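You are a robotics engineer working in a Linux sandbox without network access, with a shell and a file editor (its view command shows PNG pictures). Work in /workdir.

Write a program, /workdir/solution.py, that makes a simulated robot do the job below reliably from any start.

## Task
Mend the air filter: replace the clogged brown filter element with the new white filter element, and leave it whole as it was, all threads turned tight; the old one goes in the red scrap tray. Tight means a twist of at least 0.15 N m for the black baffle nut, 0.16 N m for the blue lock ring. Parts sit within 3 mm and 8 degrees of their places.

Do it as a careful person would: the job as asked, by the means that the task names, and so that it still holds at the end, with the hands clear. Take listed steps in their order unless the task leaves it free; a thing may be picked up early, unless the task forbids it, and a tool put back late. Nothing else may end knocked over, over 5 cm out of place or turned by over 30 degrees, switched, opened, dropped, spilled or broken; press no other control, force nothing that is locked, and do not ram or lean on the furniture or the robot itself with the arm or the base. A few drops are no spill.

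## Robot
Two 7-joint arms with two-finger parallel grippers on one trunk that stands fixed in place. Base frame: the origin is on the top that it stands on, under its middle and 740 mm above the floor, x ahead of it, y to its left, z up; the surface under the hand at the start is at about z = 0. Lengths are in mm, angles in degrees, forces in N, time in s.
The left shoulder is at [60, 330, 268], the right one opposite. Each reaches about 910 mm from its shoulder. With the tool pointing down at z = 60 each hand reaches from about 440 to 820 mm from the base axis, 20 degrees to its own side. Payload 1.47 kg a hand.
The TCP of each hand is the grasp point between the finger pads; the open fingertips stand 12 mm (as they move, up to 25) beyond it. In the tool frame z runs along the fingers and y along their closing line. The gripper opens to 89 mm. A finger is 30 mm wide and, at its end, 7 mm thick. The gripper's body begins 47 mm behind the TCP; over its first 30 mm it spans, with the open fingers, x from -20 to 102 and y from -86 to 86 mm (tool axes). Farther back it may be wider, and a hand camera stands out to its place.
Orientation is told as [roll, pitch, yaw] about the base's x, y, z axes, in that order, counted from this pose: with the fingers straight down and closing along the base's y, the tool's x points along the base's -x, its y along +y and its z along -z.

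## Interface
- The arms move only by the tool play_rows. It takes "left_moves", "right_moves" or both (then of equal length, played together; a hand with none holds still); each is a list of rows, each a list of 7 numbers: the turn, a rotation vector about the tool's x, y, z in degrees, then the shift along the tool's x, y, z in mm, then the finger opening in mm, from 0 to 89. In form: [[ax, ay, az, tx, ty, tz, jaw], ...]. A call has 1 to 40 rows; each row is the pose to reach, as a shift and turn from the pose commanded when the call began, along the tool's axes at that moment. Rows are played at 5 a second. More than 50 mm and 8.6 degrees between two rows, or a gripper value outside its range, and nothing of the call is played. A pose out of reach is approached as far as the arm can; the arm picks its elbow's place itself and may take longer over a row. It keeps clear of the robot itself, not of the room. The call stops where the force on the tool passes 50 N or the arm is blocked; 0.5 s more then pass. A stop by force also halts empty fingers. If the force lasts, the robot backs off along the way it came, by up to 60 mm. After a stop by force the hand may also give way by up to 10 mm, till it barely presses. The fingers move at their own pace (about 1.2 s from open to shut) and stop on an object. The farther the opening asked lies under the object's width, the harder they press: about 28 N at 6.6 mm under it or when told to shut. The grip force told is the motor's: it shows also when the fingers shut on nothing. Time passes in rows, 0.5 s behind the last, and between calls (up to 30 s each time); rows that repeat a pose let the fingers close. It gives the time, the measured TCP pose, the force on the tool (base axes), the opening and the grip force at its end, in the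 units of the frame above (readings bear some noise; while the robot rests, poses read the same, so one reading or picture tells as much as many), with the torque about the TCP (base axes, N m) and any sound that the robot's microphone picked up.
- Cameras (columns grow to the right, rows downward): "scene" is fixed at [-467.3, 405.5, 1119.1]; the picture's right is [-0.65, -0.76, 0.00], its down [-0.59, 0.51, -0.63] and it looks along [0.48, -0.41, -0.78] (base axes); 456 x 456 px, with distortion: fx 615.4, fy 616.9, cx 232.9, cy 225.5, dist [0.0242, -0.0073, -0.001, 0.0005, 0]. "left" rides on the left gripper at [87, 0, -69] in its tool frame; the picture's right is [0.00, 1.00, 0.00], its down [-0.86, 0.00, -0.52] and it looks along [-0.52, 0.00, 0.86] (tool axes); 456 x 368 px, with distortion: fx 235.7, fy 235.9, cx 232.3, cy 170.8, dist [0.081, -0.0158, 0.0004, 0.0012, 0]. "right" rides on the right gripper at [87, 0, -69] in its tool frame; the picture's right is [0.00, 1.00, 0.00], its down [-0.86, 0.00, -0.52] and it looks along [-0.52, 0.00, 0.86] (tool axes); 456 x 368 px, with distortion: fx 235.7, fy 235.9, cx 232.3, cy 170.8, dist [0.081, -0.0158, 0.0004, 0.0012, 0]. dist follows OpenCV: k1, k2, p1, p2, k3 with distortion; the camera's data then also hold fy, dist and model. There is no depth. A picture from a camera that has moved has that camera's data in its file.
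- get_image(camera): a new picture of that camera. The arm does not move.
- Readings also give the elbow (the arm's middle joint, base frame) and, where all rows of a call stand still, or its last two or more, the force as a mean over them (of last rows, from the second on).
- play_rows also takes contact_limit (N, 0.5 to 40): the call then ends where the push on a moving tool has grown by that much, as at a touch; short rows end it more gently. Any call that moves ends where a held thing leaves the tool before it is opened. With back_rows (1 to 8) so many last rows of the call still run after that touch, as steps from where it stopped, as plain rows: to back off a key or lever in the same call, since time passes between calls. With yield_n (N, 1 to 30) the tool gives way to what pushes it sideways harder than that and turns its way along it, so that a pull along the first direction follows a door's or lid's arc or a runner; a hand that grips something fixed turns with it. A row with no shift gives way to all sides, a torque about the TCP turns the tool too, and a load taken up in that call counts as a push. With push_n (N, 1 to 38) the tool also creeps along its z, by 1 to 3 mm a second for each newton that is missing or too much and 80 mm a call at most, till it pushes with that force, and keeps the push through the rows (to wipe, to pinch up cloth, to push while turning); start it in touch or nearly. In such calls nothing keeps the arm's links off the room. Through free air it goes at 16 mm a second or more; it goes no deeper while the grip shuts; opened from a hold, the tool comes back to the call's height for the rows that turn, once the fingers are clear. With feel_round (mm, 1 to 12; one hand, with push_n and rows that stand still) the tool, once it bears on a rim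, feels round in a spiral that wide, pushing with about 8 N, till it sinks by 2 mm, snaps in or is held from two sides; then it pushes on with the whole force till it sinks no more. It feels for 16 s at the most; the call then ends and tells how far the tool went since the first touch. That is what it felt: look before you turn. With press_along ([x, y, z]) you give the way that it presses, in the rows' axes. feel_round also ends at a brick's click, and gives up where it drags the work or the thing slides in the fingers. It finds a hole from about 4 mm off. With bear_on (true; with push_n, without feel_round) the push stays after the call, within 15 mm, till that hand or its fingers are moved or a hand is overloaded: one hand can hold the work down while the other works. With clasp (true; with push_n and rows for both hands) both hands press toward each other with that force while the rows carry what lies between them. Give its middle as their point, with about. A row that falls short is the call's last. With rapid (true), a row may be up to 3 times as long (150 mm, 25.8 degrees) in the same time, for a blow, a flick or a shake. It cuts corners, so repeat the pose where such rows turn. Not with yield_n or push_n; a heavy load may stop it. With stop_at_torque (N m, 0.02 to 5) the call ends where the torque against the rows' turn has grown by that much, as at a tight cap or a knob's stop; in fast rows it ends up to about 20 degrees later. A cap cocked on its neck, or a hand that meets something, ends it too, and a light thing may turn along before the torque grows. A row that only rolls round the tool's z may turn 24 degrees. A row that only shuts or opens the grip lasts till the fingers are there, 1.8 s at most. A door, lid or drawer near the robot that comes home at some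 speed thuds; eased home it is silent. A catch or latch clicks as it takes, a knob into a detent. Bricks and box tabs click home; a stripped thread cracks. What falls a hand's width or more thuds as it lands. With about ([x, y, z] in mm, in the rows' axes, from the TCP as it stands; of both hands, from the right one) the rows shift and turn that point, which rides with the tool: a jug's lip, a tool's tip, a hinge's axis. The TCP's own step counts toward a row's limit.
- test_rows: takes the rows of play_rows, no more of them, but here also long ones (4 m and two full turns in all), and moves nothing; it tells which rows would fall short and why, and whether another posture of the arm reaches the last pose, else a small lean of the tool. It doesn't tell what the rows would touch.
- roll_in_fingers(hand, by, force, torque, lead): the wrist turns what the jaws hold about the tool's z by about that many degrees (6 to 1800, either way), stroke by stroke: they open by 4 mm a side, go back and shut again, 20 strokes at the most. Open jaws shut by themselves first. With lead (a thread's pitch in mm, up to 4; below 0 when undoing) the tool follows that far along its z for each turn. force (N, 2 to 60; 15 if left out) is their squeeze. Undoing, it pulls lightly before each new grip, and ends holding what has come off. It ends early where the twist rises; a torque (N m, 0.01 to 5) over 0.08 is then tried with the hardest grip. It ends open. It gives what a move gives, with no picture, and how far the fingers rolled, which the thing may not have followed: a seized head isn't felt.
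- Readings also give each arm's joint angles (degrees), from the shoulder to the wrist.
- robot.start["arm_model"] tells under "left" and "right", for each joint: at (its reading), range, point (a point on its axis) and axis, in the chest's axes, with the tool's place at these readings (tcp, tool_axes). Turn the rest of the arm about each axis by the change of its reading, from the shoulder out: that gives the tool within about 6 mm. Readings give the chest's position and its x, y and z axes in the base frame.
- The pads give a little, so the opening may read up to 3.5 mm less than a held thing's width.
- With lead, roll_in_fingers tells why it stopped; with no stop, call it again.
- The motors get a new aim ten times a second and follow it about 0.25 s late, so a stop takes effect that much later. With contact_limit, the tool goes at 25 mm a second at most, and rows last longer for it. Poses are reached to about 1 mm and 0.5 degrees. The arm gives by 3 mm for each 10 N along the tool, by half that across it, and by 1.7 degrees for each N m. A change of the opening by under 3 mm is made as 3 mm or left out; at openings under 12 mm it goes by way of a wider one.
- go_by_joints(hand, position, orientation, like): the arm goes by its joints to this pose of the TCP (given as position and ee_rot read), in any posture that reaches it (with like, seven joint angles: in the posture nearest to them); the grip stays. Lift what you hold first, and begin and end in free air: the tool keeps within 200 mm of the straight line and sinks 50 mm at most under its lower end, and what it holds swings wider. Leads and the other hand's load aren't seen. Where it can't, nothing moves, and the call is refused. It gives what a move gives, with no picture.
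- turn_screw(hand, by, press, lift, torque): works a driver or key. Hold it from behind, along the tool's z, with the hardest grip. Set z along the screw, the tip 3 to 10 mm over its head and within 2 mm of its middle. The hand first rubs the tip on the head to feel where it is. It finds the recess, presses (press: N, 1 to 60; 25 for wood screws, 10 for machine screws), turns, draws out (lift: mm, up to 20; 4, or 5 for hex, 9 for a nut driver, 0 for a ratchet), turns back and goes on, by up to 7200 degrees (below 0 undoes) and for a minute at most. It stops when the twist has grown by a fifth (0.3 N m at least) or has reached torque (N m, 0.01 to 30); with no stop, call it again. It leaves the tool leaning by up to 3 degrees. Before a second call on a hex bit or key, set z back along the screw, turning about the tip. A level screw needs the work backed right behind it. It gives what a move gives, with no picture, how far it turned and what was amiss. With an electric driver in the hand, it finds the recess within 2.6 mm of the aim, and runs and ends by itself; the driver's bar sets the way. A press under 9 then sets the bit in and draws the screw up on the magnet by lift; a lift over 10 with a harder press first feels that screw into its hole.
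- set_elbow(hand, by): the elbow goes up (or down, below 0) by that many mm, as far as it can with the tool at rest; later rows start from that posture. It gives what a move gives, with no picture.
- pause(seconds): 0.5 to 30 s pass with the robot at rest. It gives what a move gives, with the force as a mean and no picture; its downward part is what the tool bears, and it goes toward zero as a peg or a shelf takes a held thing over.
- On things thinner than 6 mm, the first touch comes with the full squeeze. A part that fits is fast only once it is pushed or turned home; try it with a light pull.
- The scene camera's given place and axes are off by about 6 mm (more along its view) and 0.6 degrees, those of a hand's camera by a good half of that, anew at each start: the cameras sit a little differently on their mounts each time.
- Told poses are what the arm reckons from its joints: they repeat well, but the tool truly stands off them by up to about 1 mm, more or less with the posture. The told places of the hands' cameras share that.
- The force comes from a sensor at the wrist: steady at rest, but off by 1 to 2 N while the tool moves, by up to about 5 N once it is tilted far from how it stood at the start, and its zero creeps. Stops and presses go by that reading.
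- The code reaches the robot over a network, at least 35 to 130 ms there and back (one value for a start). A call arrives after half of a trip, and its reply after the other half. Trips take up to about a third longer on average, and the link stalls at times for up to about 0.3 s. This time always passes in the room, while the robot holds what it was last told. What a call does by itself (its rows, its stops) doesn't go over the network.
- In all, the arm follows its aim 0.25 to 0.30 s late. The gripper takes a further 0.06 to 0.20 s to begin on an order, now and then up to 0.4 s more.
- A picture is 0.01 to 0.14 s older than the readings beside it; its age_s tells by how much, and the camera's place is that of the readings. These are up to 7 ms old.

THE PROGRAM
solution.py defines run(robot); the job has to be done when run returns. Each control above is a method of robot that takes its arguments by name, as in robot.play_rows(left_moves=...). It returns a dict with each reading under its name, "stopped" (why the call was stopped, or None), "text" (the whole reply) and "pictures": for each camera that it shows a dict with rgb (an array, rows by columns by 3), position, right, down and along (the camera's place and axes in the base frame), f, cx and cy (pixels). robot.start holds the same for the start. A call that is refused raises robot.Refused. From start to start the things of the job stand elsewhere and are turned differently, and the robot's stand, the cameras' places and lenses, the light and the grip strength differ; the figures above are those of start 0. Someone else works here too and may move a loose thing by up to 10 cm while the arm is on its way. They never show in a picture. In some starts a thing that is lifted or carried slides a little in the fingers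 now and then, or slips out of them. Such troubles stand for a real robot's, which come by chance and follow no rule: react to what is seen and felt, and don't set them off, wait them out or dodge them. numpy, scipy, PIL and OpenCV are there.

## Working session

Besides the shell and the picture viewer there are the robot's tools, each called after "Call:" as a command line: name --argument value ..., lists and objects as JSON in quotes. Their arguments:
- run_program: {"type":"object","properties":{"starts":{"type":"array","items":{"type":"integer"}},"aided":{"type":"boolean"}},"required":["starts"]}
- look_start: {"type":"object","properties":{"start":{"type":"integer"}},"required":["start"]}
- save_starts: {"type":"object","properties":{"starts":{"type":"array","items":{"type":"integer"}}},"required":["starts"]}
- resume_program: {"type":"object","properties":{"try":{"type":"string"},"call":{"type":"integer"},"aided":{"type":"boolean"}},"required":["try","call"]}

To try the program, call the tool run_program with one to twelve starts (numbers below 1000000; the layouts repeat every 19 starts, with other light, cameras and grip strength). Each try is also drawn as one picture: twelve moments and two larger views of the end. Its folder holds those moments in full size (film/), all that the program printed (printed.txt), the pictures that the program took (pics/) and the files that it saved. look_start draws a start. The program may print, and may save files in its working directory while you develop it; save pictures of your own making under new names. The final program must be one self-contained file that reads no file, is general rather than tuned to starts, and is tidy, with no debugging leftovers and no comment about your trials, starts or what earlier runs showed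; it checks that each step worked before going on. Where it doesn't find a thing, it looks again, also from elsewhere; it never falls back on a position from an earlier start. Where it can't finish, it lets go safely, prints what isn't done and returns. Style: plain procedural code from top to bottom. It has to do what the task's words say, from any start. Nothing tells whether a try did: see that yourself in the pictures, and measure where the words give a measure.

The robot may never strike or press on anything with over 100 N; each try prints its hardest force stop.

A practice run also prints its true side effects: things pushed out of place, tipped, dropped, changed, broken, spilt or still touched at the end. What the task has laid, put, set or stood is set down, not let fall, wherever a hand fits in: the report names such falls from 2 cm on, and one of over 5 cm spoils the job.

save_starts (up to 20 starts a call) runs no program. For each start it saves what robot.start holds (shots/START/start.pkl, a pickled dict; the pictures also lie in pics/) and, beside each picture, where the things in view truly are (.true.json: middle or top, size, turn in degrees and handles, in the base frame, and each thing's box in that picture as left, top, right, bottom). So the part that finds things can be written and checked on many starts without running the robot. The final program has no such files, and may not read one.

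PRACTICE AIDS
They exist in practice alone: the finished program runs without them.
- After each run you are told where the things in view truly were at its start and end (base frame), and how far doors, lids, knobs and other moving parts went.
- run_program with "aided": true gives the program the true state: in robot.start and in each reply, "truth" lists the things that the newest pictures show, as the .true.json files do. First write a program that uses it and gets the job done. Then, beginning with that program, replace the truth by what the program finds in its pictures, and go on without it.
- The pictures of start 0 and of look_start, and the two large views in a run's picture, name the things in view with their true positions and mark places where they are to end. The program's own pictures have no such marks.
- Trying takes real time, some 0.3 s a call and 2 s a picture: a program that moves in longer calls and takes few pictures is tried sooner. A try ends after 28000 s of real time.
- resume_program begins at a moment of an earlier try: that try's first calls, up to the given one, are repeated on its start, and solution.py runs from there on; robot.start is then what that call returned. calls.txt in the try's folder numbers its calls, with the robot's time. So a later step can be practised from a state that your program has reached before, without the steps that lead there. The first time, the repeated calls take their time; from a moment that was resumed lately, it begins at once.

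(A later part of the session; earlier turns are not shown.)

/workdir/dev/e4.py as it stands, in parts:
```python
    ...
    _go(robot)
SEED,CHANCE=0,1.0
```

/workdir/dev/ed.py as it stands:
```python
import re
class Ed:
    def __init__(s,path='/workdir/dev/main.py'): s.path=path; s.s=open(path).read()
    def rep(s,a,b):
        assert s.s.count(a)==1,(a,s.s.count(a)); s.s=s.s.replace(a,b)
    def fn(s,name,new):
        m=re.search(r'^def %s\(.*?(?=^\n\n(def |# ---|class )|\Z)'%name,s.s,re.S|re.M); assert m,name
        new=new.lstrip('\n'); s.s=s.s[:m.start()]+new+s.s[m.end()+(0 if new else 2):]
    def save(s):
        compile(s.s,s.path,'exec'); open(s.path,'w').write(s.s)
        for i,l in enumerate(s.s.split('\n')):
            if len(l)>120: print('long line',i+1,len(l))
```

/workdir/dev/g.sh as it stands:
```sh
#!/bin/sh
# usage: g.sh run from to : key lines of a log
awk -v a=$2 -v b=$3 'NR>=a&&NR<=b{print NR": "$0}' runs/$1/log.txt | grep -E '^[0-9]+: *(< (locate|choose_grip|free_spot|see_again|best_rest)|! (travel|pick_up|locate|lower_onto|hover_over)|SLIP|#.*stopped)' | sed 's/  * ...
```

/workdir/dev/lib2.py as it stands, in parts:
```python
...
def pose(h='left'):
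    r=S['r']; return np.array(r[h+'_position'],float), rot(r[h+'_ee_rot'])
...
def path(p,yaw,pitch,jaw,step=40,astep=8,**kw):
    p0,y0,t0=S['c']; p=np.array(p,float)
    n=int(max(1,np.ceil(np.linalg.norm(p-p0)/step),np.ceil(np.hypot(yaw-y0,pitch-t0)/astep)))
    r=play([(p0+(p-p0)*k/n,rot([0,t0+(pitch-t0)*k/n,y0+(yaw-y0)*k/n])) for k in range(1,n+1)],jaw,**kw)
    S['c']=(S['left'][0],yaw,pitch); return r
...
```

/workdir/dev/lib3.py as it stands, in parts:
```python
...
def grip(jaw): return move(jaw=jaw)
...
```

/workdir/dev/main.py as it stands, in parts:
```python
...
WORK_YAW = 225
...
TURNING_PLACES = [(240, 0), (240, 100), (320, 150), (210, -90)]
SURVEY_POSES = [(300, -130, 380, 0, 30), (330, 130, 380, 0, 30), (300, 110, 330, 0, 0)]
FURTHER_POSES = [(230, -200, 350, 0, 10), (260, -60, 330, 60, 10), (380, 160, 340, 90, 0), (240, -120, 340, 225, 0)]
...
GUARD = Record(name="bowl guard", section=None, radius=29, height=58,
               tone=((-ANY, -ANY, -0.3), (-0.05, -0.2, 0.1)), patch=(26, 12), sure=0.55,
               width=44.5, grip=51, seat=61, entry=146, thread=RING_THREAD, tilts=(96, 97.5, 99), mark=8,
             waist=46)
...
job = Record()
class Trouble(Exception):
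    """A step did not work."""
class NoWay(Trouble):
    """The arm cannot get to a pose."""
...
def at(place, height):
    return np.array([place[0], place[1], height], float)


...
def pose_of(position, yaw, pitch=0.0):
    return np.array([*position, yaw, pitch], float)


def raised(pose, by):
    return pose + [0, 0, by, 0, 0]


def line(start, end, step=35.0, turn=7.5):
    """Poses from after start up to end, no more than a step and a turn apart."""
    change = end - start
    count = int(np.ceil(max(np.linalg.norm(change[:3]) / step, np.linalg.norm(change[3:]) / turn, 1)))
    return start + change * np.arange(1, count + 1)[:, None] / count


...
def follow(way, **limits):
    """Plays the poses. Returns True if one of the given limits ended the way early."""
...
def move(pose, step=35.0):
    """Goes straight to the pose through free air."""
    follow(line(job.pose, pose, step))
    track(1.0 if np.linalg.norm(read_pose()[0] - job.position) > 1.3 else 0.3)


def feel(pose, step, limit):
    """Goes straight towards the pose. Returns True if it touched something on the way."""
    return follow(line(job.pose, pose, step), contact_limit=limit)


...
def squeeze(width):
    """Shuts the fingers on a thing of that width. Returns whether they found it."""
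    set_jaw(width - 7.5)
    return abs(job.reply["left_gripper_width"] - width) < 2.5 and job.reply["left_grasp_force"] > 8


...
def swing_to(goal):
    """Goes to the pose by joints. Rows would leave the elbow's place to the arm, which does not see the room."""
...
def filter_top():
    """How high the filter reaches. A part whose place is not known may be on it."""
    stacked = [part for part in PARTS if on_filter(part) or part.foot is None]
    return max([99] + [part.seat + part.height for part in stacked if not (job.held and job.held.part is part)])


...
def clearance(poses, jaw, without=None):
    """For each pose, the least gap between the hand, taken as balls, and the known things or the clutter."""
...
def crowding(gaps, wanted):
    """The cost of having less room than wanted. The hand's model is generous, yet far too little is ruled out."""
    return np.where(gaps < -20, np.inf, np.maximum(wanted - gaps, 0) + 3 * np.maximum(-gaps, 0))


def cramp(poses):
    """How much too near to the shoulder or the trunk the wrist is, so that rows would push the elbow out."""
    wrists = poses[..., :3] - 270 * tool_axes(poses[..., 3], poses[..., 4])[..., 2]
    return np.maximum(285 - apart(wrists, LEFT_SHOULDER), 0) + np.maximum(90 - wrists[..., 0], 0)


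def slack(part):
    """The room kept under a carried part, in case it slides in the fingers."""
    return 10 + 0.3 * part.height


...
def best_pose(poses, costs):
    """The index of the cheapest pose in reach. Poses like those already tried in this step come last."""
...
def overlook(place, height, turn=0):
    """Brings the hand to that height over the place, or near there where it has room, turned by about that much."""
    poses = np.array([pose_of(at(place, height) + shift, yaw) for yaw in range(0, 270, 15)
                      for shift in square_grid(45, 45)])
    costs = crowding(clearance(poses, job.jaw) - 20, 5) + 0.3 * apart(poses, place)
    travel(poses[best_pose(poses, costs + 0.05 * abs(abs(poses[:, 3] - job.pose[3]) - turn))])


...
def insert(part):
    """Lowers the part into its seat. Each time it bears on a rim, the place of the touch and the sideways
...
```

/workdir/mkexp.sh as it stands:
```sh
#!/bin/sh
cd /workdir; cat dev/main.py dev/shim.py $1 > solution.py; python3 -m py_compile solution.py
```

```bash
cd /workdir && python3 - <<'E'
import sys; sys.path.insert(0,'dev')
from ed import Ed
e=Ed()
e.fn('travel','''def cross_over(goal):
    """Goes to the pose at a height, by a place with room to turn where that is needed."""
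    start = job.pose
    routes = [[goal]] + [[pose_of(at(place, start[2]), *start[3:]), pose_of(at(place, goal[2]), *goal[3:]), goal]
                         for place in TURNING_PLACES]

    def effort(route):
        way = np.vstack([line(a, b) for a, b in zip([start] + route, route)])
        return len(way) + np.maximum(20 - clearance(way, job.jaw), 0).sum()

    for route in sorted(routes, key=effort):
        try:
            for corner in route:
                swing_to(corner)
            return
        except NoWay:
            continue
    raise NoWay(f"there is no way to {np.round(goal[:3])}")


def travel(goal):
    """Goes to the pose over the top of everything. The hand is steeply pitched only over the way's ends."""
    height = filter_top() + 42
    if job.held:
        height = filter_top() + job.held.part.grip + 8 * (job.held.part is GUARD) + slack(job.held.part)
    start, end = (raised(pose, max(height - pose[2], 0)) for pose in (job.pose, goal))
    first, last = (np.append(pose[:4], np.clip(pose[4], -35, 35)) for pose in (start, end))
    if start[2] > job.pose[2] + 1:
        if cramp(start) and start[4] == first[4]:
            swing_to(start)
        else:
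            move(start, 20)
    if start[4] != first[4]:
        swing_to(first)
    cross_over(last)
    if end[4] != last[4]:
        swing_to(end)
    if end[2] > goal[2] + 1:
        if cramp(goal):
            swing_to(goal)
        elif feel(goal, 5, 8):
            raise Trouble("the hand met something on its way down")
''')
e.rep("""            place = foot + (part.waist if turn else part.waist - 11) * axis""",
"""            place = foot + (part.waist if turn or part.height > 50 else part.height / 2) * axis""")
e.rep("""    if feel(grip.pose, 5, 5) or not squeeze(grip.width):
""","""    if feel(grip.pose, 5, 5):
        move(raised(job.pose, 1))
    if job.pose[2] > grip.pose[2] + 6 or not squeeze(grip.width):
""")
e.rep("""    if feel(raised(grip.pose, (part.entry - foot[2] if seated else 10) + 5), 5, 10):
        follow(line(job.pose, grip.pose, 5))
""","""    gripping = job.pose
    if feel(raised(gripping, (part.entry - foot[2] if seated else 10) + 5), 5, 10):
        follow(line(job.pose, gripping, 5))
""")
e.rep("yaws = (WORK_YAW, 265, 180, 60, 20)","yaws = (WORK_YAW, 250, 275, 200, 180, 50, 20)")
e.rep("""2 * crowding(gaps, 25) + 0.1 * abs(poses[:, 3] - WORK_YAW)
    best = best_pose(poses, costs)""","""2 * crowding(gaps, 25) + 0.1 * abs(poses[:, 3] - WORK_YAW)
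    best = best_pose(poses, costs + 0.8 * cramp(poses))""")
e.rep("ATTEMPTS = 5","ATTEMPTS = 7")
e.rep("""        sure = 0.42 if pose is FURTHER_POSES[-1] else 0.55
""","""        last = pose is FURTHER_POSES[-1]
        sure = 0.42 if last else 0.55
""")
e.rep("if all(found.values()) and len(views) >= len(SURVEY_POSES) + job.attempt:","if all(found.values()) and (last or len(views) >= len(SURVEY_POSES) + job.attempt):")
e.rep("    travel(raised(job.pose, max(260 - job.pose[2], 0)))","    overlook(job.pose, 260)")
e.save()
E
sed -i 's/SEED,CHANCE=0,1.0/SEED,CHANCE=1,0.6/' dev/e4.py; ./mkexp.sh dev/e4.py
```

```text
(no output)
```

Call:
run_program --starts '[4,5,7,8,9,10,11,12]' --aided true

```text
start 4: the program ran to its end; ended at 1243 s after 696 calls; force stops 0; side effects: none; picture: runs/041_start4/film.png
truly, at the start (base frame, mm): new white filter element middle [228.0, -177.0, 18.0], turned -44.0 degrees; clear filter bowl middle [140.0, -120.0, 95.0], turned -90.0 degrees; grey bowl guard middle [140.0, -120.0, 90.0], turned -90.0 degrees; black baffle nut middle [140.0, -120.0, 95.0], turned -90.0 degrees; blue lock ring middle [140.0, -120.0, 61.0], turned -90.0 degrees; scrap top [419.0, 114.0, 4.0], turned -69.0 degrees; leaflet middle [411.0, -233.0, 133.0], turned -103.0 degrees; red scrap tray middle [419.0, 114.0, 18.0], turned -69.0 degrees
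truly, at the end (base frame, mm): new white filter element middle [140.0, -121.0, 70.0], turned 44.0 degrees; clear filter bowl middle [140.0, -120.0, 95.0], turned 37.0 degrees; grey bowl guard middle [140.0, -121.0, 90.0], turned -89.0 degrees; black baffle nut middle [140.0, -120.0, 95.0], turned 167.0 degrees; blue lock ring middle [140.0, -120.0, 61.0], turned -46.0 degrees; leaflet middle [411.0, -233.0, 133.0], turned -103.0 degrees; red scrap tray middle [419.0, 114.0, 18.0], turned -69.0 degrees
slip baffle nut [215. -35. 141.]
Trouble: the baffle nut slipped out of the fingers.
slip new element [ 228. -178.  164.]
Trouble: the new element slipped out of the fingers.
slip baffle nut [208. -28. 141.]
Trouble: the baffle nut slipped out of the fingers.
The baffle nut is tight at 0.28 N m.
slip filter bowl [170. -50. 208.]
Trouble: the filter bowl slipped out of the fingers.
The lock ring is tight at 0.34 N m.
The filter is mended.

start 5: the program ran to its end; ended at 968 s after 587 calls; force stops 0; side effects: none; picture: runs/041_start5/film.png
truly, at the start (base frame, mm): new white filter element middle [102.0, -40.0, 18.0], turned -137.0 degrees; clear filter bowl middle [140.0, -170.0, 95.0], turned -90.0 degrees; grey bowl guard middle [140.0, -170.0, 90.0], turned -90.0 degrees; black baffle nut middle [140.0, -170.0, 95.0], turned -90.0 degrees; blue lock ring middle [140.0, -170.0, 61.0], turned -90.0 degrees; clogged brown filter element middle [140.0, -170.0, 70.0], turned -90.0 degrees; scrap top [288.0, -123.0, 4.0], turned 88.0 degrees; leaflet middle [479.0, -188.0, 133.0], turned -95.0 degrees; red scrap tray middle [288.0, -123.0, 18.0], turned 88.0 degrees
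truly, at the end (base frame, mm): new white filter element middle [102.0, -40.0, 18.0], turned -137.0 degrees; clear filter bowl middle [320.0, 20.0, 43.0], turned -90.0 degrees; grey bowl guard middle [215.0, 19.0, 29.0], turned -58.0 degrees; black baffle nut middle [501.0, 62.0, 7.0], turned 171.0 degrees; blue lock ring middle [215.0, 20.0, 8.0], turned -72.0 degrees; clogged brown filter element middle [140.0, -170.0, 70.0], turned -90.0 degrees; scrap top [289.0, -123.0, 4.0], turned 88.0 degrees; leaflet middle [479.0, -188.0, 133.0], turned -95.0 degrees; red scrap tray middle [289.0, -123.0, 18.0], turned 88.0 degrees
slip bowl guard [ 140. -170.  224.]
Trouble: the bowl guard slipped out of the fingers.
Trouble: the bowl guard did not come off.
slip baffle nut [ 192. -100.  141.]
Trouble: the baffle nut slipped out of the fingers.
Trouble: the baffle nut slipped out of the fingers.
Trouble: the baffle nut slipped out of the fingers.
Trouble: the hand cannot get to [500.  63.  28.].
Trouble: the hand cannot get to [500.  63.  28.].
Trouble: the hand cannot get to [500.  63.  28.].
Trouble: the hand cannot get to [500.  63.  28.].
Not done: take off the baffle nut; put the clogged element in the tray; fit the new element; screw the baffle nut on tight; fit the bowl; fit the bowl guard and screw the lock ring on tight.

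start 7: the program ran to its end; ended at 1055 s after 688 calls; force stops 0; side effects: none; picture: runs/041_start7/film.png
truly, at the start (base frame, mm): new white filter element middle [174.0, -289.0, 18.0], turned -33.0 degrees; clear filter bowl middle [140.0, -170.0, 95.0], turned -90.0 degrees; grey bowl guard middle [140.0, -170.0, 90.0], turned -90.0 degrees; black baffle nut middle [140.0, -170.0, 95.0], turned -90.0 degrees; blue lock ring middle [140.0, -170.0, 61.0], turned -90.0 degrees; scrap top [212.0, 109.0, 4.0], turned -132.0 degrees; leaflet middle [396.0, -236.0, 133.0], turned -90.0 degrees; red scrap tray middle [212.0, 109.0, 18.0], turned -132.0 degrees
truly, at the end (base frame, mm): new white filter element middle [199.0, -365.0, 18.0], turned -29.0 degrees; grey bowl guard middle [215.0, -55.0, 29.0], turned -90.0 degrees; blue lock ring middle [216.0, -55.0, 8.0], turned -44.0 degrees; clogged brown filter element middle [211.0, 109.0, 16.0], turned -90.0 degrees; scrap top [212.0, 109.0, 4.0], turned -132.0 degrees; leaflet middle [396.0, -236.0, 133.0], turned -90.0 degrees; red scrap tray middle [212.0, 109.0, 18.0], turned -132.0 degrees
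slip filter bowl [ 140. -169.  208.]
Trouble: the filter bowl slipped out of the fingers.
slip baffle nut [ 140. -169.  141.]
Trouble: the baffle nut slipped out of the fingers.
Trouble: the baffle nut did not come off.
slip clogged element [177. -36. 194.]
Trouble: the clogged element slipped out of the fingers.
Trouble: there is no way to [ 199. -364.  141.].
Trouble: there is no way to [ 199. -364.  141.].
Trouble: there is no way to [ 199. -364.  141.].
Trouble: there is no way to [ 199. -364.  141.].
Trouble: there is no way to [ 199. -364.  141.].
Trouble: there is no way to [ 199. -364.  141.].
Trouble: there is no way to [ 199. -364.  141.].
Not done: fit the new element; screw the baffle nut on tight; fit the bowl; fit the bowl guard and screw the lock ring on tight.

start 8: the program ran to its end; ended at 1028 s after 669 calls; force stops 0; side effects: af element is still touched; picture: runs/041_start8/film.png
truly, at the start (base frame, mm): new white filter element middle [137.0, -54.0, 18.0], turned -65.0 degrees; clear filter bowl middle [140.0, -220.0, 95.0], turned -90.0 degrees; grey bowl guard middle [140.0, -220.0, 90.0], turned -90.0 degrees; black baffle nut middle [140.0, -220.0, 95.0], turned -90.0 degrees; blue lock ring middle [140.0, -220.0, 61.0], turned -90.0 degrees; scrap top [244.0, 218.0, 4.0], turned -134.0 degrees; leaflet middle [392.0, -267.0, 133.0], turned -79.0 degrees
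truly, at the end (base frame, mm): new white filter element middle [155.0, 64.0, 148.0], turned 174.0 degrees; clear filter bowl middle [350.0, 79.0, 43.0], turned -69.0 degrees; grey bowl guard middle [260.0, 20.0, 29.0], turned -59.0 degrees; black baffle nut middle [456.0, 65.0, 7.0], turned -33.0 degrees; blue lock ring middle [260.0, 20.0, 8.0], turned -72.0 degrees; clogged brown filter element middle [248.0, 217.0, 22.0], turned -128.0 degrees; scrap top [245.0, 220.0, 4.0], turned -133.0 degrees; red scrap tray middle [245.0, 220.0, 18.0], turned -133.0 degrees; leaflet middle [392.0, -267.0, 133.0], turned -79.0 degrees; foam crash pad middle [480.0, 300.0, 10.0], turned -89.0 degrees
slip bowl guard [ 140. -220.  224.]
Trouble: the bowl guard slipped out of the fingers.
Trouble: the bowl guard did not come off.
slip filter bowl [190. -60. 208.]
Trouble: the filter bowl slipped out of the fingers.
slip baffle nut [ 140. -220.  141.]
Trouble: the baffle nut slipped out of the fingers.
Trouble: the baffle nut did not come off.
Trouble: the clogged element slipped out of the fingers.
slip clogged element [190. -60. 164.]
Trouble: the clogged element slipped out of the fingers.
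slip new element [ 137. -138.  164.]
Trouble: the new element slipped out of the fingers.
Trouble: the new element did not come down where I expected.
Trouble: the arm cannot go to [162.  73. 164.  50.  68.] (it found no way there; nothing moved).
Trouble: the arm cannot go to [162.  73. 164.  50.  68.] (it found no way there; nothing moved).
Trouble: the arm cannot go to [162.  73. 164.  50.  68.] (it found no way there; nothing moved).
Trouble: the arm cannot go to [162.  73. 164.  50.  68.] (it found no way there; nothing moved).
Trouble: the arm cannot go to [162.  73. 164.  50.  68.] (it found no way there; nothing moved).
Trouble: the arm cannot go to [162.  73. 164.  50.  68.] (it found no way there; nothing moved).
Trouble: the arm cannot go to [162.  73. 164.  50.  68.] (it found no way there; nothing moved).
Trouble: the arm cannot go to [162.  73. 164.  50.  68.] (it found no way there; nothing moved).
Trouble: the arm cannot go to [162.  73. 164.  50.  68.] (it found no way there; nothing moved).
Trouble: the arm cannot go to [162.  73. 164.  50.  68.] (it found no way there; nothing moved).
Trouble: the arm cannot go to [162.  73. 164.  50.  68.] (it found no way there; nothing moved).
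Trouble: the arm cannot go to [162.  73. 164.  50.  68.] (it found no way there; nothing moved).
Not done: fit the new element; screw the baffle nut on tight; fit the bowl; fit the bowl guard and screw the lock ring on tight; draw the hand clear.

start 9: the program ran to its end; ended at 1377 s after 752 calls; force stops 0; side effects: none; picture: runs/041_start9/film.png
truly, at the start (base frame, mm): new white filter element middle [235.0, 55.0, 18.0], turned -58.0 degrees; clear filter bowl middle [190.0, -220.0, 95.0], turned -90.0 degrees; grey bowl guard middle [190.0, -220.0, 90.0], turned -90.0 degrees; black baffle nut middle [190.0, -220.0, 95.0], turned -90.0 degrees; blue lock ring middle [190.0, -220.0, 61.0], turned -90.0 degrees; scrap top [264.0, 210.0, 4.0], turned -75.0 degrees; leaflet middle [450.0, -302.0, 133.0], turned -94.0 degrees; foam crash pad middle [530.0, 300.0, 10.0], turned -89.0 degrees
truly, at the end (base frame, mm): new white filter element middle [189.0, -220.0, 70.0], turned -58.0 degrees; clear filter bowl middle [189.0, -220.0, 95.0], turned 132.0 degrees; grey bowl guard middle [189.0, -220.0, 90.0], turned -48.0 degrees; black baffle nut middle [190.0, -220.0, 95.0], turned 9.0 degrees; blue lock ring middle [190.0, -220.0, 61.0], turned -68.0 degrees; clogged brown filter element middle [266.0, 210.0, 22.0], turned -88.0 degrees; scrap top [264.0, 210.0, 4.0], turned -75.0 degrees; leaflet middle [450.0, -302.0, 133.0], turned -94.0 degrees
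slip bowl guard [ 190. -220.  224.]
Trouble: the bowl guard slipped out of the fingers.
Trouble: the bowl guard did not come off.
slip filter bowl [ 190. -220.  208.]
Trouble: the filter bowl slipped out of the fingers.
slip clogged element [ 190. -220.  164.]
Trouble: the clogged element slipped out of the fingers.
The baffle nut is tight at 0.29 N m.
slip filter bowl [ 172. -144.  208.]
Trouble: the filter bowl slipped out of the fingers.
slip bowl guard [ 225. -152.  224.]
Trouble: the bowl guard slipped out of the fingers.
The lock ring is tight at 0.34 N m.
The filter is mended.

start 10: the program ran to its end; ended at 1290 s after 721 calls; force stops 0; side effects: none; picture: runs/041_start10/film.png
truly, at the start (base frame, mm): new white filter element middle [288.0, -147.0, 18.0], turned 170.0 degrees; clear filter bowl middle [190.0, -170.0, 95.0], turned -90.0 degrees; grey bowl guard middle [190.0, -170.0, 90.0], turned -90.0 degrees; black baffle nut middle [190.0, -170.0, 95.0], turned -90.0 degrees; blue lock ring middle [190.0, -170.0, 61.0], turned -90.0 degrees; scrap top [349.0, 218.0, 4.0], turned -97.0 degrees; leaflet middle [460.0, -203.0, 133.0], turned -98.0 degrees
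truly, at the end (base frame, mm): new white filter element middle [190.0, -170.0, 70.0], turned 118.0 degrees; clear filter bowl middle [190.0, -170.0, 95.0], turned -129.0 degrees; grey bowl guard middle [189.0, -171.0, 90.0], turned -90.0 degrees; black baffle nut middle [190.0, -170.0, 95.0], turned -24.0 degrees; blue lock ring middle [190.0, -170.0, 61.0], turned -43.0 degrees; clogged brown filter element middle [350.0, 220.0, 22.0], turned -91.0 degrees; scrap top [349.0, 218.0, 4.0], turned -97.0 degrees; leaflet middle [460.0, -203.0, 133.0], turned -98.0 degrees
slip filter bowl [255. -82. 208.]
Trouble: the filter bowl slipped out of the fingers.
slip baffle nut [ 190. -169.  141.]
Trouble: the baffle nut slipped out of the fingers.
Trouble: the baffle nut did not come off.
The baffle nut is tight at 0.30 N m.
slip filter bowl [305.  36. 208.]
Trouble: the filter bowl slipped out of the fingers.
The lock ring is tight at 0.31 N m.
The filter is mended.

start 11: the program ran to its end; ended at 1041 s after 592 calls; force stops 0; side effects: none; picture: runs/041_start11/film.png
truly, at the start (base frame, mm): new white filter element middle [374.0, 116.0, 18.0], turned 0.0 degrees; clear filter bowl middle [190.0, -170.0, 95.0], turned -90.0 degrees; grey bowl guard middle [190.0, -170.0, 90.0], turned -90.0 degrees; black baffle nut middle [190.0, -170.0, 95.0], turned -90.0 degrees; blue lock ring middle [190.0, -170.0, 61.0], turned -90.0 degrees; clogged brown filter element middle [190.0, -170.0, 70.0], turned -90.0 degrees; scrap top [156.0, 73.0, 4.0], turned 47.0 degrees; leaflet middle [499.0, -178.0, 133.0], turned -97.0 degrees; red scrap tray middle [156.0, 73.0, 18.0], turned 47.0 degrees
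truly, at the end (base frame, mm): new white filter element middle [190.0, -171.0, 70.0], turned 0.0 degrees; clear filter bowl middle [277.0, -53.0, 20.0], turned -10.0 degrees; grey bowl guard middle [322.0, -85.0, 29.0], turned -88.0 degrees; black baffle nut middle [190.0, -170.0, 95.0], turned 33.0 degrees; blue lock ring middle [321.0, -85.0, 8.0], turned -103.0 degrees; clogged brown filter element middle [157.0, 74.0, 22.0], turned -90.0 degrees; scrap top [156.0, 73.0, 4.0], turned 47.0 degrees; leaflet middle [499.0, -178.0, 133.0], turned -97.0 degrees; red scrap tray middle [156.0, 73.0, 18.0], turned 47.0 degrees
slip bowl guard [ 189. -170.  224.]
Trouble: the bowl guard slipped out of the fingers.
Trouble: the bowl guard did not come off.
slip filter bowl [ 189. -170.  208.]
Trouble: the filter bowl slipped out of the fingers.
The baffle nut is tight at 0.28 N m.
slip filter bowl [290.   5. 208.]
Trouble: the filter bowl slipped out of the fingers.
Trouble: the hand cannot get to [275. -56.  31.].
Trouble: the hand cannot get to [275. -56.  31.].
Trouble: the hand cannot get to [275. -56.  31.].
Trouble: the hand cannot get to [275. -56.  31.].
Trouble: the hand cannot get to [275. -56.  31.].
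Trouble: the hand cannot get to [275. -56.  31.].
Not done: fit the bowl; fit the bowl guard and screw the lock ring on tight.

start 12: the program ran to its end; ended at 687 s after 382 calls; force stops 0; side effects: none; picture: runs/041_start12/film.png
truly, at the start (base frame, mm): new white filter element middle [177.0, -54.0, 18.0], turned -115.0 degrees; clear filter bowl middle [190.0, -170.0, 95.0], turned -90.0 degrees; grey bowl guard middle [190.0, -170.0, 90.0], turned -90.0 degrees; black baffle nut middle [190.0, -170.0, 95.0], turned -90.0 degrees; blue lock ring middle [190.0, -170.0, 61.0], turned -90.0 degrees; scrap top [427.0, 127.0, 4.0], turned -132.0 degrees; leaflet middle [496.0, -306.0, 133.0], turned -73.0 degrees; red scrap tray middle [427.0, 127.0, 18.0], turned -132.0 degrees
truly, at the end (base frame, mm): new white filter element middle [178.0, -56.0, 18.0], turned -117.0 degrees; clear filter bowl middle [276.0, 65.0, 43.0], turned -90.0 degrees; grey bowl guard middle [306.0, -40.0, 29.0], turned -90.0 degrees; black baffle nut middle [177.0, 147.0, 7.0], turned -2.0 degrees; blue lock ring middle [305.0, -40.0, 8.0], turned -45.0 degrees; clogged brown filter element middle [190.0, -170.0, 70.0], turned -90.0 degrees; red scrap tray middle [427.0, 127.0, 18.0], turned -132.0 degrees
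slip baffle nut [175. -27. 141.]
Trouble: the baffle nut slipped out of the fingers.
Trouble: the arm cannot go to [177. 147.  56. 225.   0.] (it found no way there; nothing moved).
Trouble: the arm cannot go to [177. 147.  56. 195.   0.] (it found no way there; nothing moved).
Trouble: the arm cannot go to [177. 147.  56. 255.   0.] (it found no way there; nothing moved).
Trouble: the arm cannot go to [177. 147.  56. 105.   0.] (it found no way there; nothing moved).
Trouble: the arm cannot go to [177. 147.  56.  75.   0.] (it found no way there; nothing moved).
Trouble: the arm cannot go to [177. 147.  56.  45.   0.] (it found no way there; nothing moved).
Not done: take off the baffle nut; put the clogged element in the tray; fit the new element; screw the baffle nut on tight; fit the bowl; fit the bowl guard and screw the lock ring on tight.
```

```bash
cd /workdir && grep -n -B7 -m1 "cannot go to" runs/041_start12/log.txt | cut -c1-200; grep -n -B12 -m1 "no way to" runs/041_start7/log.txt | cut -c1-200;  grep -n -B24 -m1 "cannot go to" runs/041_start8/log.txt | cut -c1-220; dev/g.sh 041_start5 400 800 190 | grep -v best_rest | tail -32
```

```text
541-        < locate baffle nut None TRUTH [[177.0, 147.0, 7.0], 0, [0.0, 15.0]] mid [176.88 147.04   7.25] tilt 0
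542-        > choose_grip baffle nut
543-        < choose_grip baffle nut {pose=[176.88 147.04  27.5  225.     0.  ] width=29.60 pitch=0 cost=0.00} 
544-        #354 play 1 t 659.7 [222.4, 102.3, 124.5] [0.0, 0.0, 135.1] F [0.3, -0.2, -0.3] T [0.03, 0.05, 0.0] w 49.7 0.0 E [-83.9, 342.9, 528.1] 
545-        > travel [176.88 147.04  56.5  225.     0.  ]
546-          #355 go_b 0 t 660.6 [221.9, 101.7, 140.8] [0.0, 0.1, 135.0] F [0.0, -0.3, -0.6] T [0.03, 0.02, 0.0] w 49.7 0.1 E [-104.0, 337.9, 516.0] 
547-          #356 go_b 0 t 663.0 [176.6, 147.1, 140.6] [0.1, 0.3, -135.2] F [0.3, -0.5, -0.4] T [0.07, 0.06, -0.01] w 49.7 0.1 E [-204.1, 340.0, 405.1] 
548:        ! travel the arm cannot go to [177. 147.  56. 225.   0.] (it found no way there; nothing moved)
661-          #418 go_b 0 t 720.5 [220.2, -182.5, 141.5] [0.1, 0.0, -135.1] F [-0.6, -0.2, 0.5] T [0.03, -0.09, 0.01] w 43.9 0.0 E [123.8, 202.9, 529.9] 
662-          #419 go_b 0 t 721.7 [209.8, -273.2, 141.2] [0.1, 0.0, -135.2] F [-0.7, 0.1, 0.3] T [-0.01, -0.1, 0.0] w 43.9 0.0 E [139.0, 136.1, 479.0] 
663-          #420 go_b 0 t 722.8 [205.1, -318.4, 141.2] [0.1, 0.0, -135.1] F [-0.5, -0.1, 0.2] T [0.03, -0.07, 0.01] w 43.9 0.1 E [139.1, 99.9, 439.9] 
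664-          #421 go_b 0 t 724.4 [233.4, -201.4, 142.3] [0.1, -0.2, -157.5] F [-0.5, -0.1, 0.3] T [0.02, -0.07, 0.01] w 43.9 0.1 E [134.9, 189.0, 519.0] 
665-          #422 go_b 0 t 725.8 [262.6, -83.8, 143.9] [0.3, 0.0, -179.9] F [-0.7, 0.0, 0.0] T [0.01, -0.1, 0.01] w 43.9 0.1 E [99.0, 267.0, 555.9] 
666-          #423 go_b 0 t 727.4 [291.5, 32.9, 145.1] [0.1, 0.0, 157.3] F [-0.3, 0.0, 0.5] T [0.0, -0.06, 0.02] w 43.9 0.1 E [39.0, 320.1, 565.1] 
667-          #424 go_b 0 t 729.0 [320.7, 150.5, 146.6] [-0.1, 0.3, 135.0] F [-0.6, 0.1, 0.2] T [-0.01, -0.1, 0.01] w 43.9 0.1 E [-24.0, 332.1, 554.1] 
668-          #425 go_b 0 t 731.5 [320.3, 150.0, 141.5] [-0.1, 0.1, -134.9] F [-0.4, -0.1, 0.4] T [0.02, -0.05, 0.01] w 43.9 0.2 E [-21.0, 328.0, 553.9] 
669-          #426 go_b 0 t 733.6 [290.0, 21.9, 141.6] [-0.1, 0.1, -135.0] F [-0.5, 0.2, 0.4] T [-0.03, -0.08, 0.01] w 43.9 0.0 E [47.9, 313.0, 564.9] 
670-          #427 go_b 0 t 734.8 [259.3, -106.9, 140.7] [-0.2, 0.0, -134.8] F [-0.8, 0.1, 0.4] T [-0.01, -0.11, 0.0] w 43.9 0.0 E [113.1, 250.8, 549.9] 
671-          #428 go_b 0 t 736.1 [229.7, -234.8, 140.9] [-0.2, -0.1, -135.2] F [-0.5, 0.2, 0.2] T [-0.02, -0.08, 0.02] w 43.9 0.1 E [145.1, 164.0, 500.0] 
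672-          #429 go_b 0 t 737.4 [214.9, -298.8, 141.3] [-0.1, -0.1, -135.2] F [-0.5, -0.2, 0.1] T [0.03, -0.07, 0.0] w 43.9 0.1 E [146.9, 116.0, 455.8] 
673:        ! travel there is no way to [ 199. -364.  141.]
1003-        #618 go_b 0 t 999.5 [161.6, 73.2, 164.0] [-0.1, 35.2, 50.0] F [0.7, 0.0, 0.2] T [0.03, 0.08, -0.07] w 24.8 24.3 E [-112.0, 344.9, 509.9] 
1004-        #619 go_b 0 t 1000.6 [161.6, 72.8, 164.3] [0.2, 52.6, 50.1] F [0.6, 0.0, 0.6] T [0.05, 0.02, -0.1] w 24.8 24.6 E [-54.0, 331.1, 543.2] 
1005-        #620 go_b 0 t 1001.7 [161.9, 73.1, 163.9] [0.3, 70.0, 50.4] F [0.6, 0.0, 0.3] T [0.02, 0.0, -0.11] w 24.8 24.8 E [36.0, 325.9, 564.9] 
1006-        #621 go_b 0 t 1003.0 [161.8, 72.5, 137.3] [0.4, 70.1, 50.3] F [0.8, 0.0, 0.5] T [0.03, 0.0, -0.13] w 24.8 23.7 E [75.0, 333.0, 565.1] 
1007-        #622 go_b 0 t 1004.9 [161.7, 73.0, 110.3] [-0.3, 70.0, 49.5] F [0.6, -0.1, 0.7] T [0.07, -0.03, -0.13] w 24.8 24.2 E [108.9, 322.9, 562.0] 
1008-        #623 go_b 0 t 1006.4 [161.7, 73.0, 97.3] [0.6, 69.9, 50.4] F [0.6, 0.1, 0.6] T [0.05, -0.02, -0.1] w 24.8 24.5 E [133.9, 341.0, 556.0] 
1009-        #624 go_b 0 t 1007.5 [161.8, 73.1, 84.6] [0.4, 69.9, 50.2] F [0.4, 0.1, 0.7] T [0.05, -0.03, -0.08] w 24.8 24.3 E [153.1, 342.9, 550.0] 
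1010-        #625 go_b 0 t 1008.6 [161.9, 73.4, 57.8] [-0.7, 69.9, 49.3] F [0.9, -0.4, 2.5] T [0.17, -0.17, -0.16] w 24.8 24.4 E [188.0, 337.8, 536.8] 
1011-      > seen_slide
1012-        #626 picture 66
1013-      < seen_slide new element -1.37 TRUTH [[155.0, 65.0, 42.0], 160, [19.0, 65.0]] held [-29.3   -0.42  15.27] 70.0 foot [159.58  69.77  25.04]
1014-      #627 play 21 t 1009.7 [162.1, 73.3, 57.5] [0.3, 69.7, 50.3] F [0.1, 0.0, 1.7] T [0.13, -0.09, -0.08] w 24.8 24.7 E [187.9, 340.9, 535.9] stopped in row 2 (left hand): the force on the tool changed by as much a
1015-    ! lower_onto the new element did not come down where I expected
1016-  ! take the new element did not come down where I expected
1017-! insert the new element did not come down where I expected
1018-> back_off
1019-  #628 play 6 t 1011.5 [161.4, 73.2, 117.9] [-0.5, 70.1, 49.5] F [0.4, -0.2, 0.9] T [0.08, -0.04, -0.12] w 24.8 24.1 E [89.9, 301.9, 562.9] 
1020-> insert new element
1021-  > take new element
1022-    > free_spot new element
1023-    < free_spot new element ([155.  80.   0.], 20.00) 
1024-    > lower_onto [155.  80.   0.] 20.00
1025-      > travel [163.64  83.14  57.29  20.    70.  ]
1026-        #629 play 3 t 1012.7 [161.8, 73.0, 163.8] [-0.5, 70.1, 50.0] F [0.6, 0.1, 0.3] T [0.01, 0.01, -0.12] w 24.8 24.3 E [15.0, 261.8, 554.1] 
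1027:      ! travel the arm cannot go to [162.  73. 164.  50.  68.] (it found no way there; nothing moved)
461: < locate baffle nut None TRUTH [[155.0, -30.0, 7.0], 180, [0.0, 15.0]] mid [155.17 -29.84 7.25] tilt 180
463: < choose_grip baffle nut {pose=[155.17 -29.84 27.2 210. 0. ] pitch=70 width=29.60 cost=4.50} 
471: < see_again baffle nut True TRUTH [[155.0, -30.0, 7.0], 180, [0.0, 15.0]] mid [155.4 -29.69 7.25] tilt 180
476: < see_again baffle nut True TRUTH [[155.0, -30.0, 7.0], 180, [0.0, 15.0]] mid [155.59 -29.74 7.25] tilt 180
485: < free_spot baffle nut ([215. 140. 0.], 50.00) 
507: #337 play 17 t 641.4 [227.2, 155.1, 23.7] [0.6, 69.9, 50.5] F [0.0, 0.3, 1.0] T [0.04, -0.05, 0.04] w 28.6 17.2 E [234.1, 324.0, 510.0] stopped in row 11 (left hand): the force on the t
535: < locate baffle nut None TRUTH [[197.0, 127.0, 7.0], 180, [0.0, 15.0]] mid [196.81 126.73 7.25] tilt 180
537: < choose_grip baffle nut {pose=[196.81 126.73 31.39 210. -30. ] pitch=70 width=29.60 cost=0.00} 
546: < see_again baffle nut True TRUTH [[197.0, 127.0, 7.0], 180, [0.0, 15.0]] mid [197.78 127.72 7.25] tilt 180
551: < see_again baffle nut True TRUTH [[197.0, 127.0, 7.0], 180, [0.0, 15.0]] mid [198.06 127.38 7.25] tilt 180
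560: < free_spot baffle nut ([140. 125. 0.], 20.00) 
574: #374 play 17 t 694.0 [162.3, 132.9, 24.2] [-0.3, 69.9, 19.6] F [0.4, 0.6, 0.9] T [0.02, -0.12, 0.08] w 29.9 19.5 E [237.0, 285.9, 503.2] stopped in row 4 (left hand): the force on the t
605: < locate baffle nut None TRUTH [[107.0, 111.0, 7.0], 180, [0.0, 15.0]] mid [106.79 111.37 7.25] tilt 180
607: < choose_grip baffle nut {pose=[106.79 111.37 31.39 180. -30. ] pitch=70 width=29.60 cost=0.00} 
616: < see_again baffle nut True TRUTH [[107.0, 111.0, 7.0], 180, [0.0, 15.0]] mid [107.84 111.25 7.25] tilt 180
621: < see_again baffle nut True TRUTH [[107.0, 111.0, 7.0], 180, [0.0, 15.0]] mid [107.86 111.29 7.25] tilt 180
630: < free_spot baffle nut ([140. 155. 0.], 20.00) 
644: #414 play 17 t 747.2 [161.8, 163.6, 23.8] [0.4, 69.9, 20.3] F [0.3, 0.5, 1.1] T [0.03, -0.12, 0.07] w 29.2 18.1 E [236.0, 300.0, 506.0] stopped in row 3 (left hand): the force on the to
669: < locate baffle nut None TRUTH [[138.0, 156.0, 15.0], 87, [-5.0, 34.0]] mid [137.12 156.56 15.24] tilt 88
671: < choose_grip baffle nut {pose=[137.12 156.56 31.39 183.98 -30. ] pitch=-30 width=29.60 cost=15.00} 
679: < see_again baffle nut True TRUTH [[138.0, 156.0, 15.0], 87, [-5.0, 34.0]] mid [138.54 156.89 15.24] tilt 88
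684: < see_again baffle nut True TRUTH [[138.0, 156.0, 15.0], 87, [-5.0, 34.0]] mid [138.35 156.95 15.24] tilt 88
693: < free_spot baffle nut ([365. 125. 0.], 250.00) 
704: #444 play 17 t 788.4 [364.6, 124.8, 30.8] [0.2, -30.1, -110.2] F [0.3, 0.5, 0.7] T [-0.04, 0.01, 0.02] w 29.6 16.5 E [147.0, 301.0, 551.0] stopped in row 13 (left hand): the force on th
746: < locate baffle nut None TRUTH [[364.0, 125.0, 15.0], 90, [-3.0, 32.0]] mid [363.2 124.32 15.24] tilt 88
748: < choose_grip baffle nut {pose=[363.2 124.32 30.84 70.17 20. ] pitch=20 width=29.60 cost=15.00} 
756: < see_again baffle nut True TRUTH [[364.0, 125.0, 15.0], 90, [-3.0, 32.0]] mid [363.34 124.39 15.24] tilt 88
761: < see_again baffle nut True TRUTH [[364.0, 125.0, 15.0], 90, [-3.0, 32.0]] mid [363.05 124.13 15.24] tilt 88
770: < free_spot baffle nut ([350. 140. 0.], 225.00) 
775: #481 go_b 0 t 837.6 [352.8, 133.3, 139.7] [0.0, 18.9, 178.3] F [0.4, -0.1, 0.2] T [0.02, 0.06, 0.02] w 22.1 0.1 E [-38.0, 325.0, 548.9] heard: thud / stopped (left hand): the held thing
776: ! travel the baffle nut slipped out of the fingers
777: ! lower_onto the baffle nut slipped out of the fingers
```

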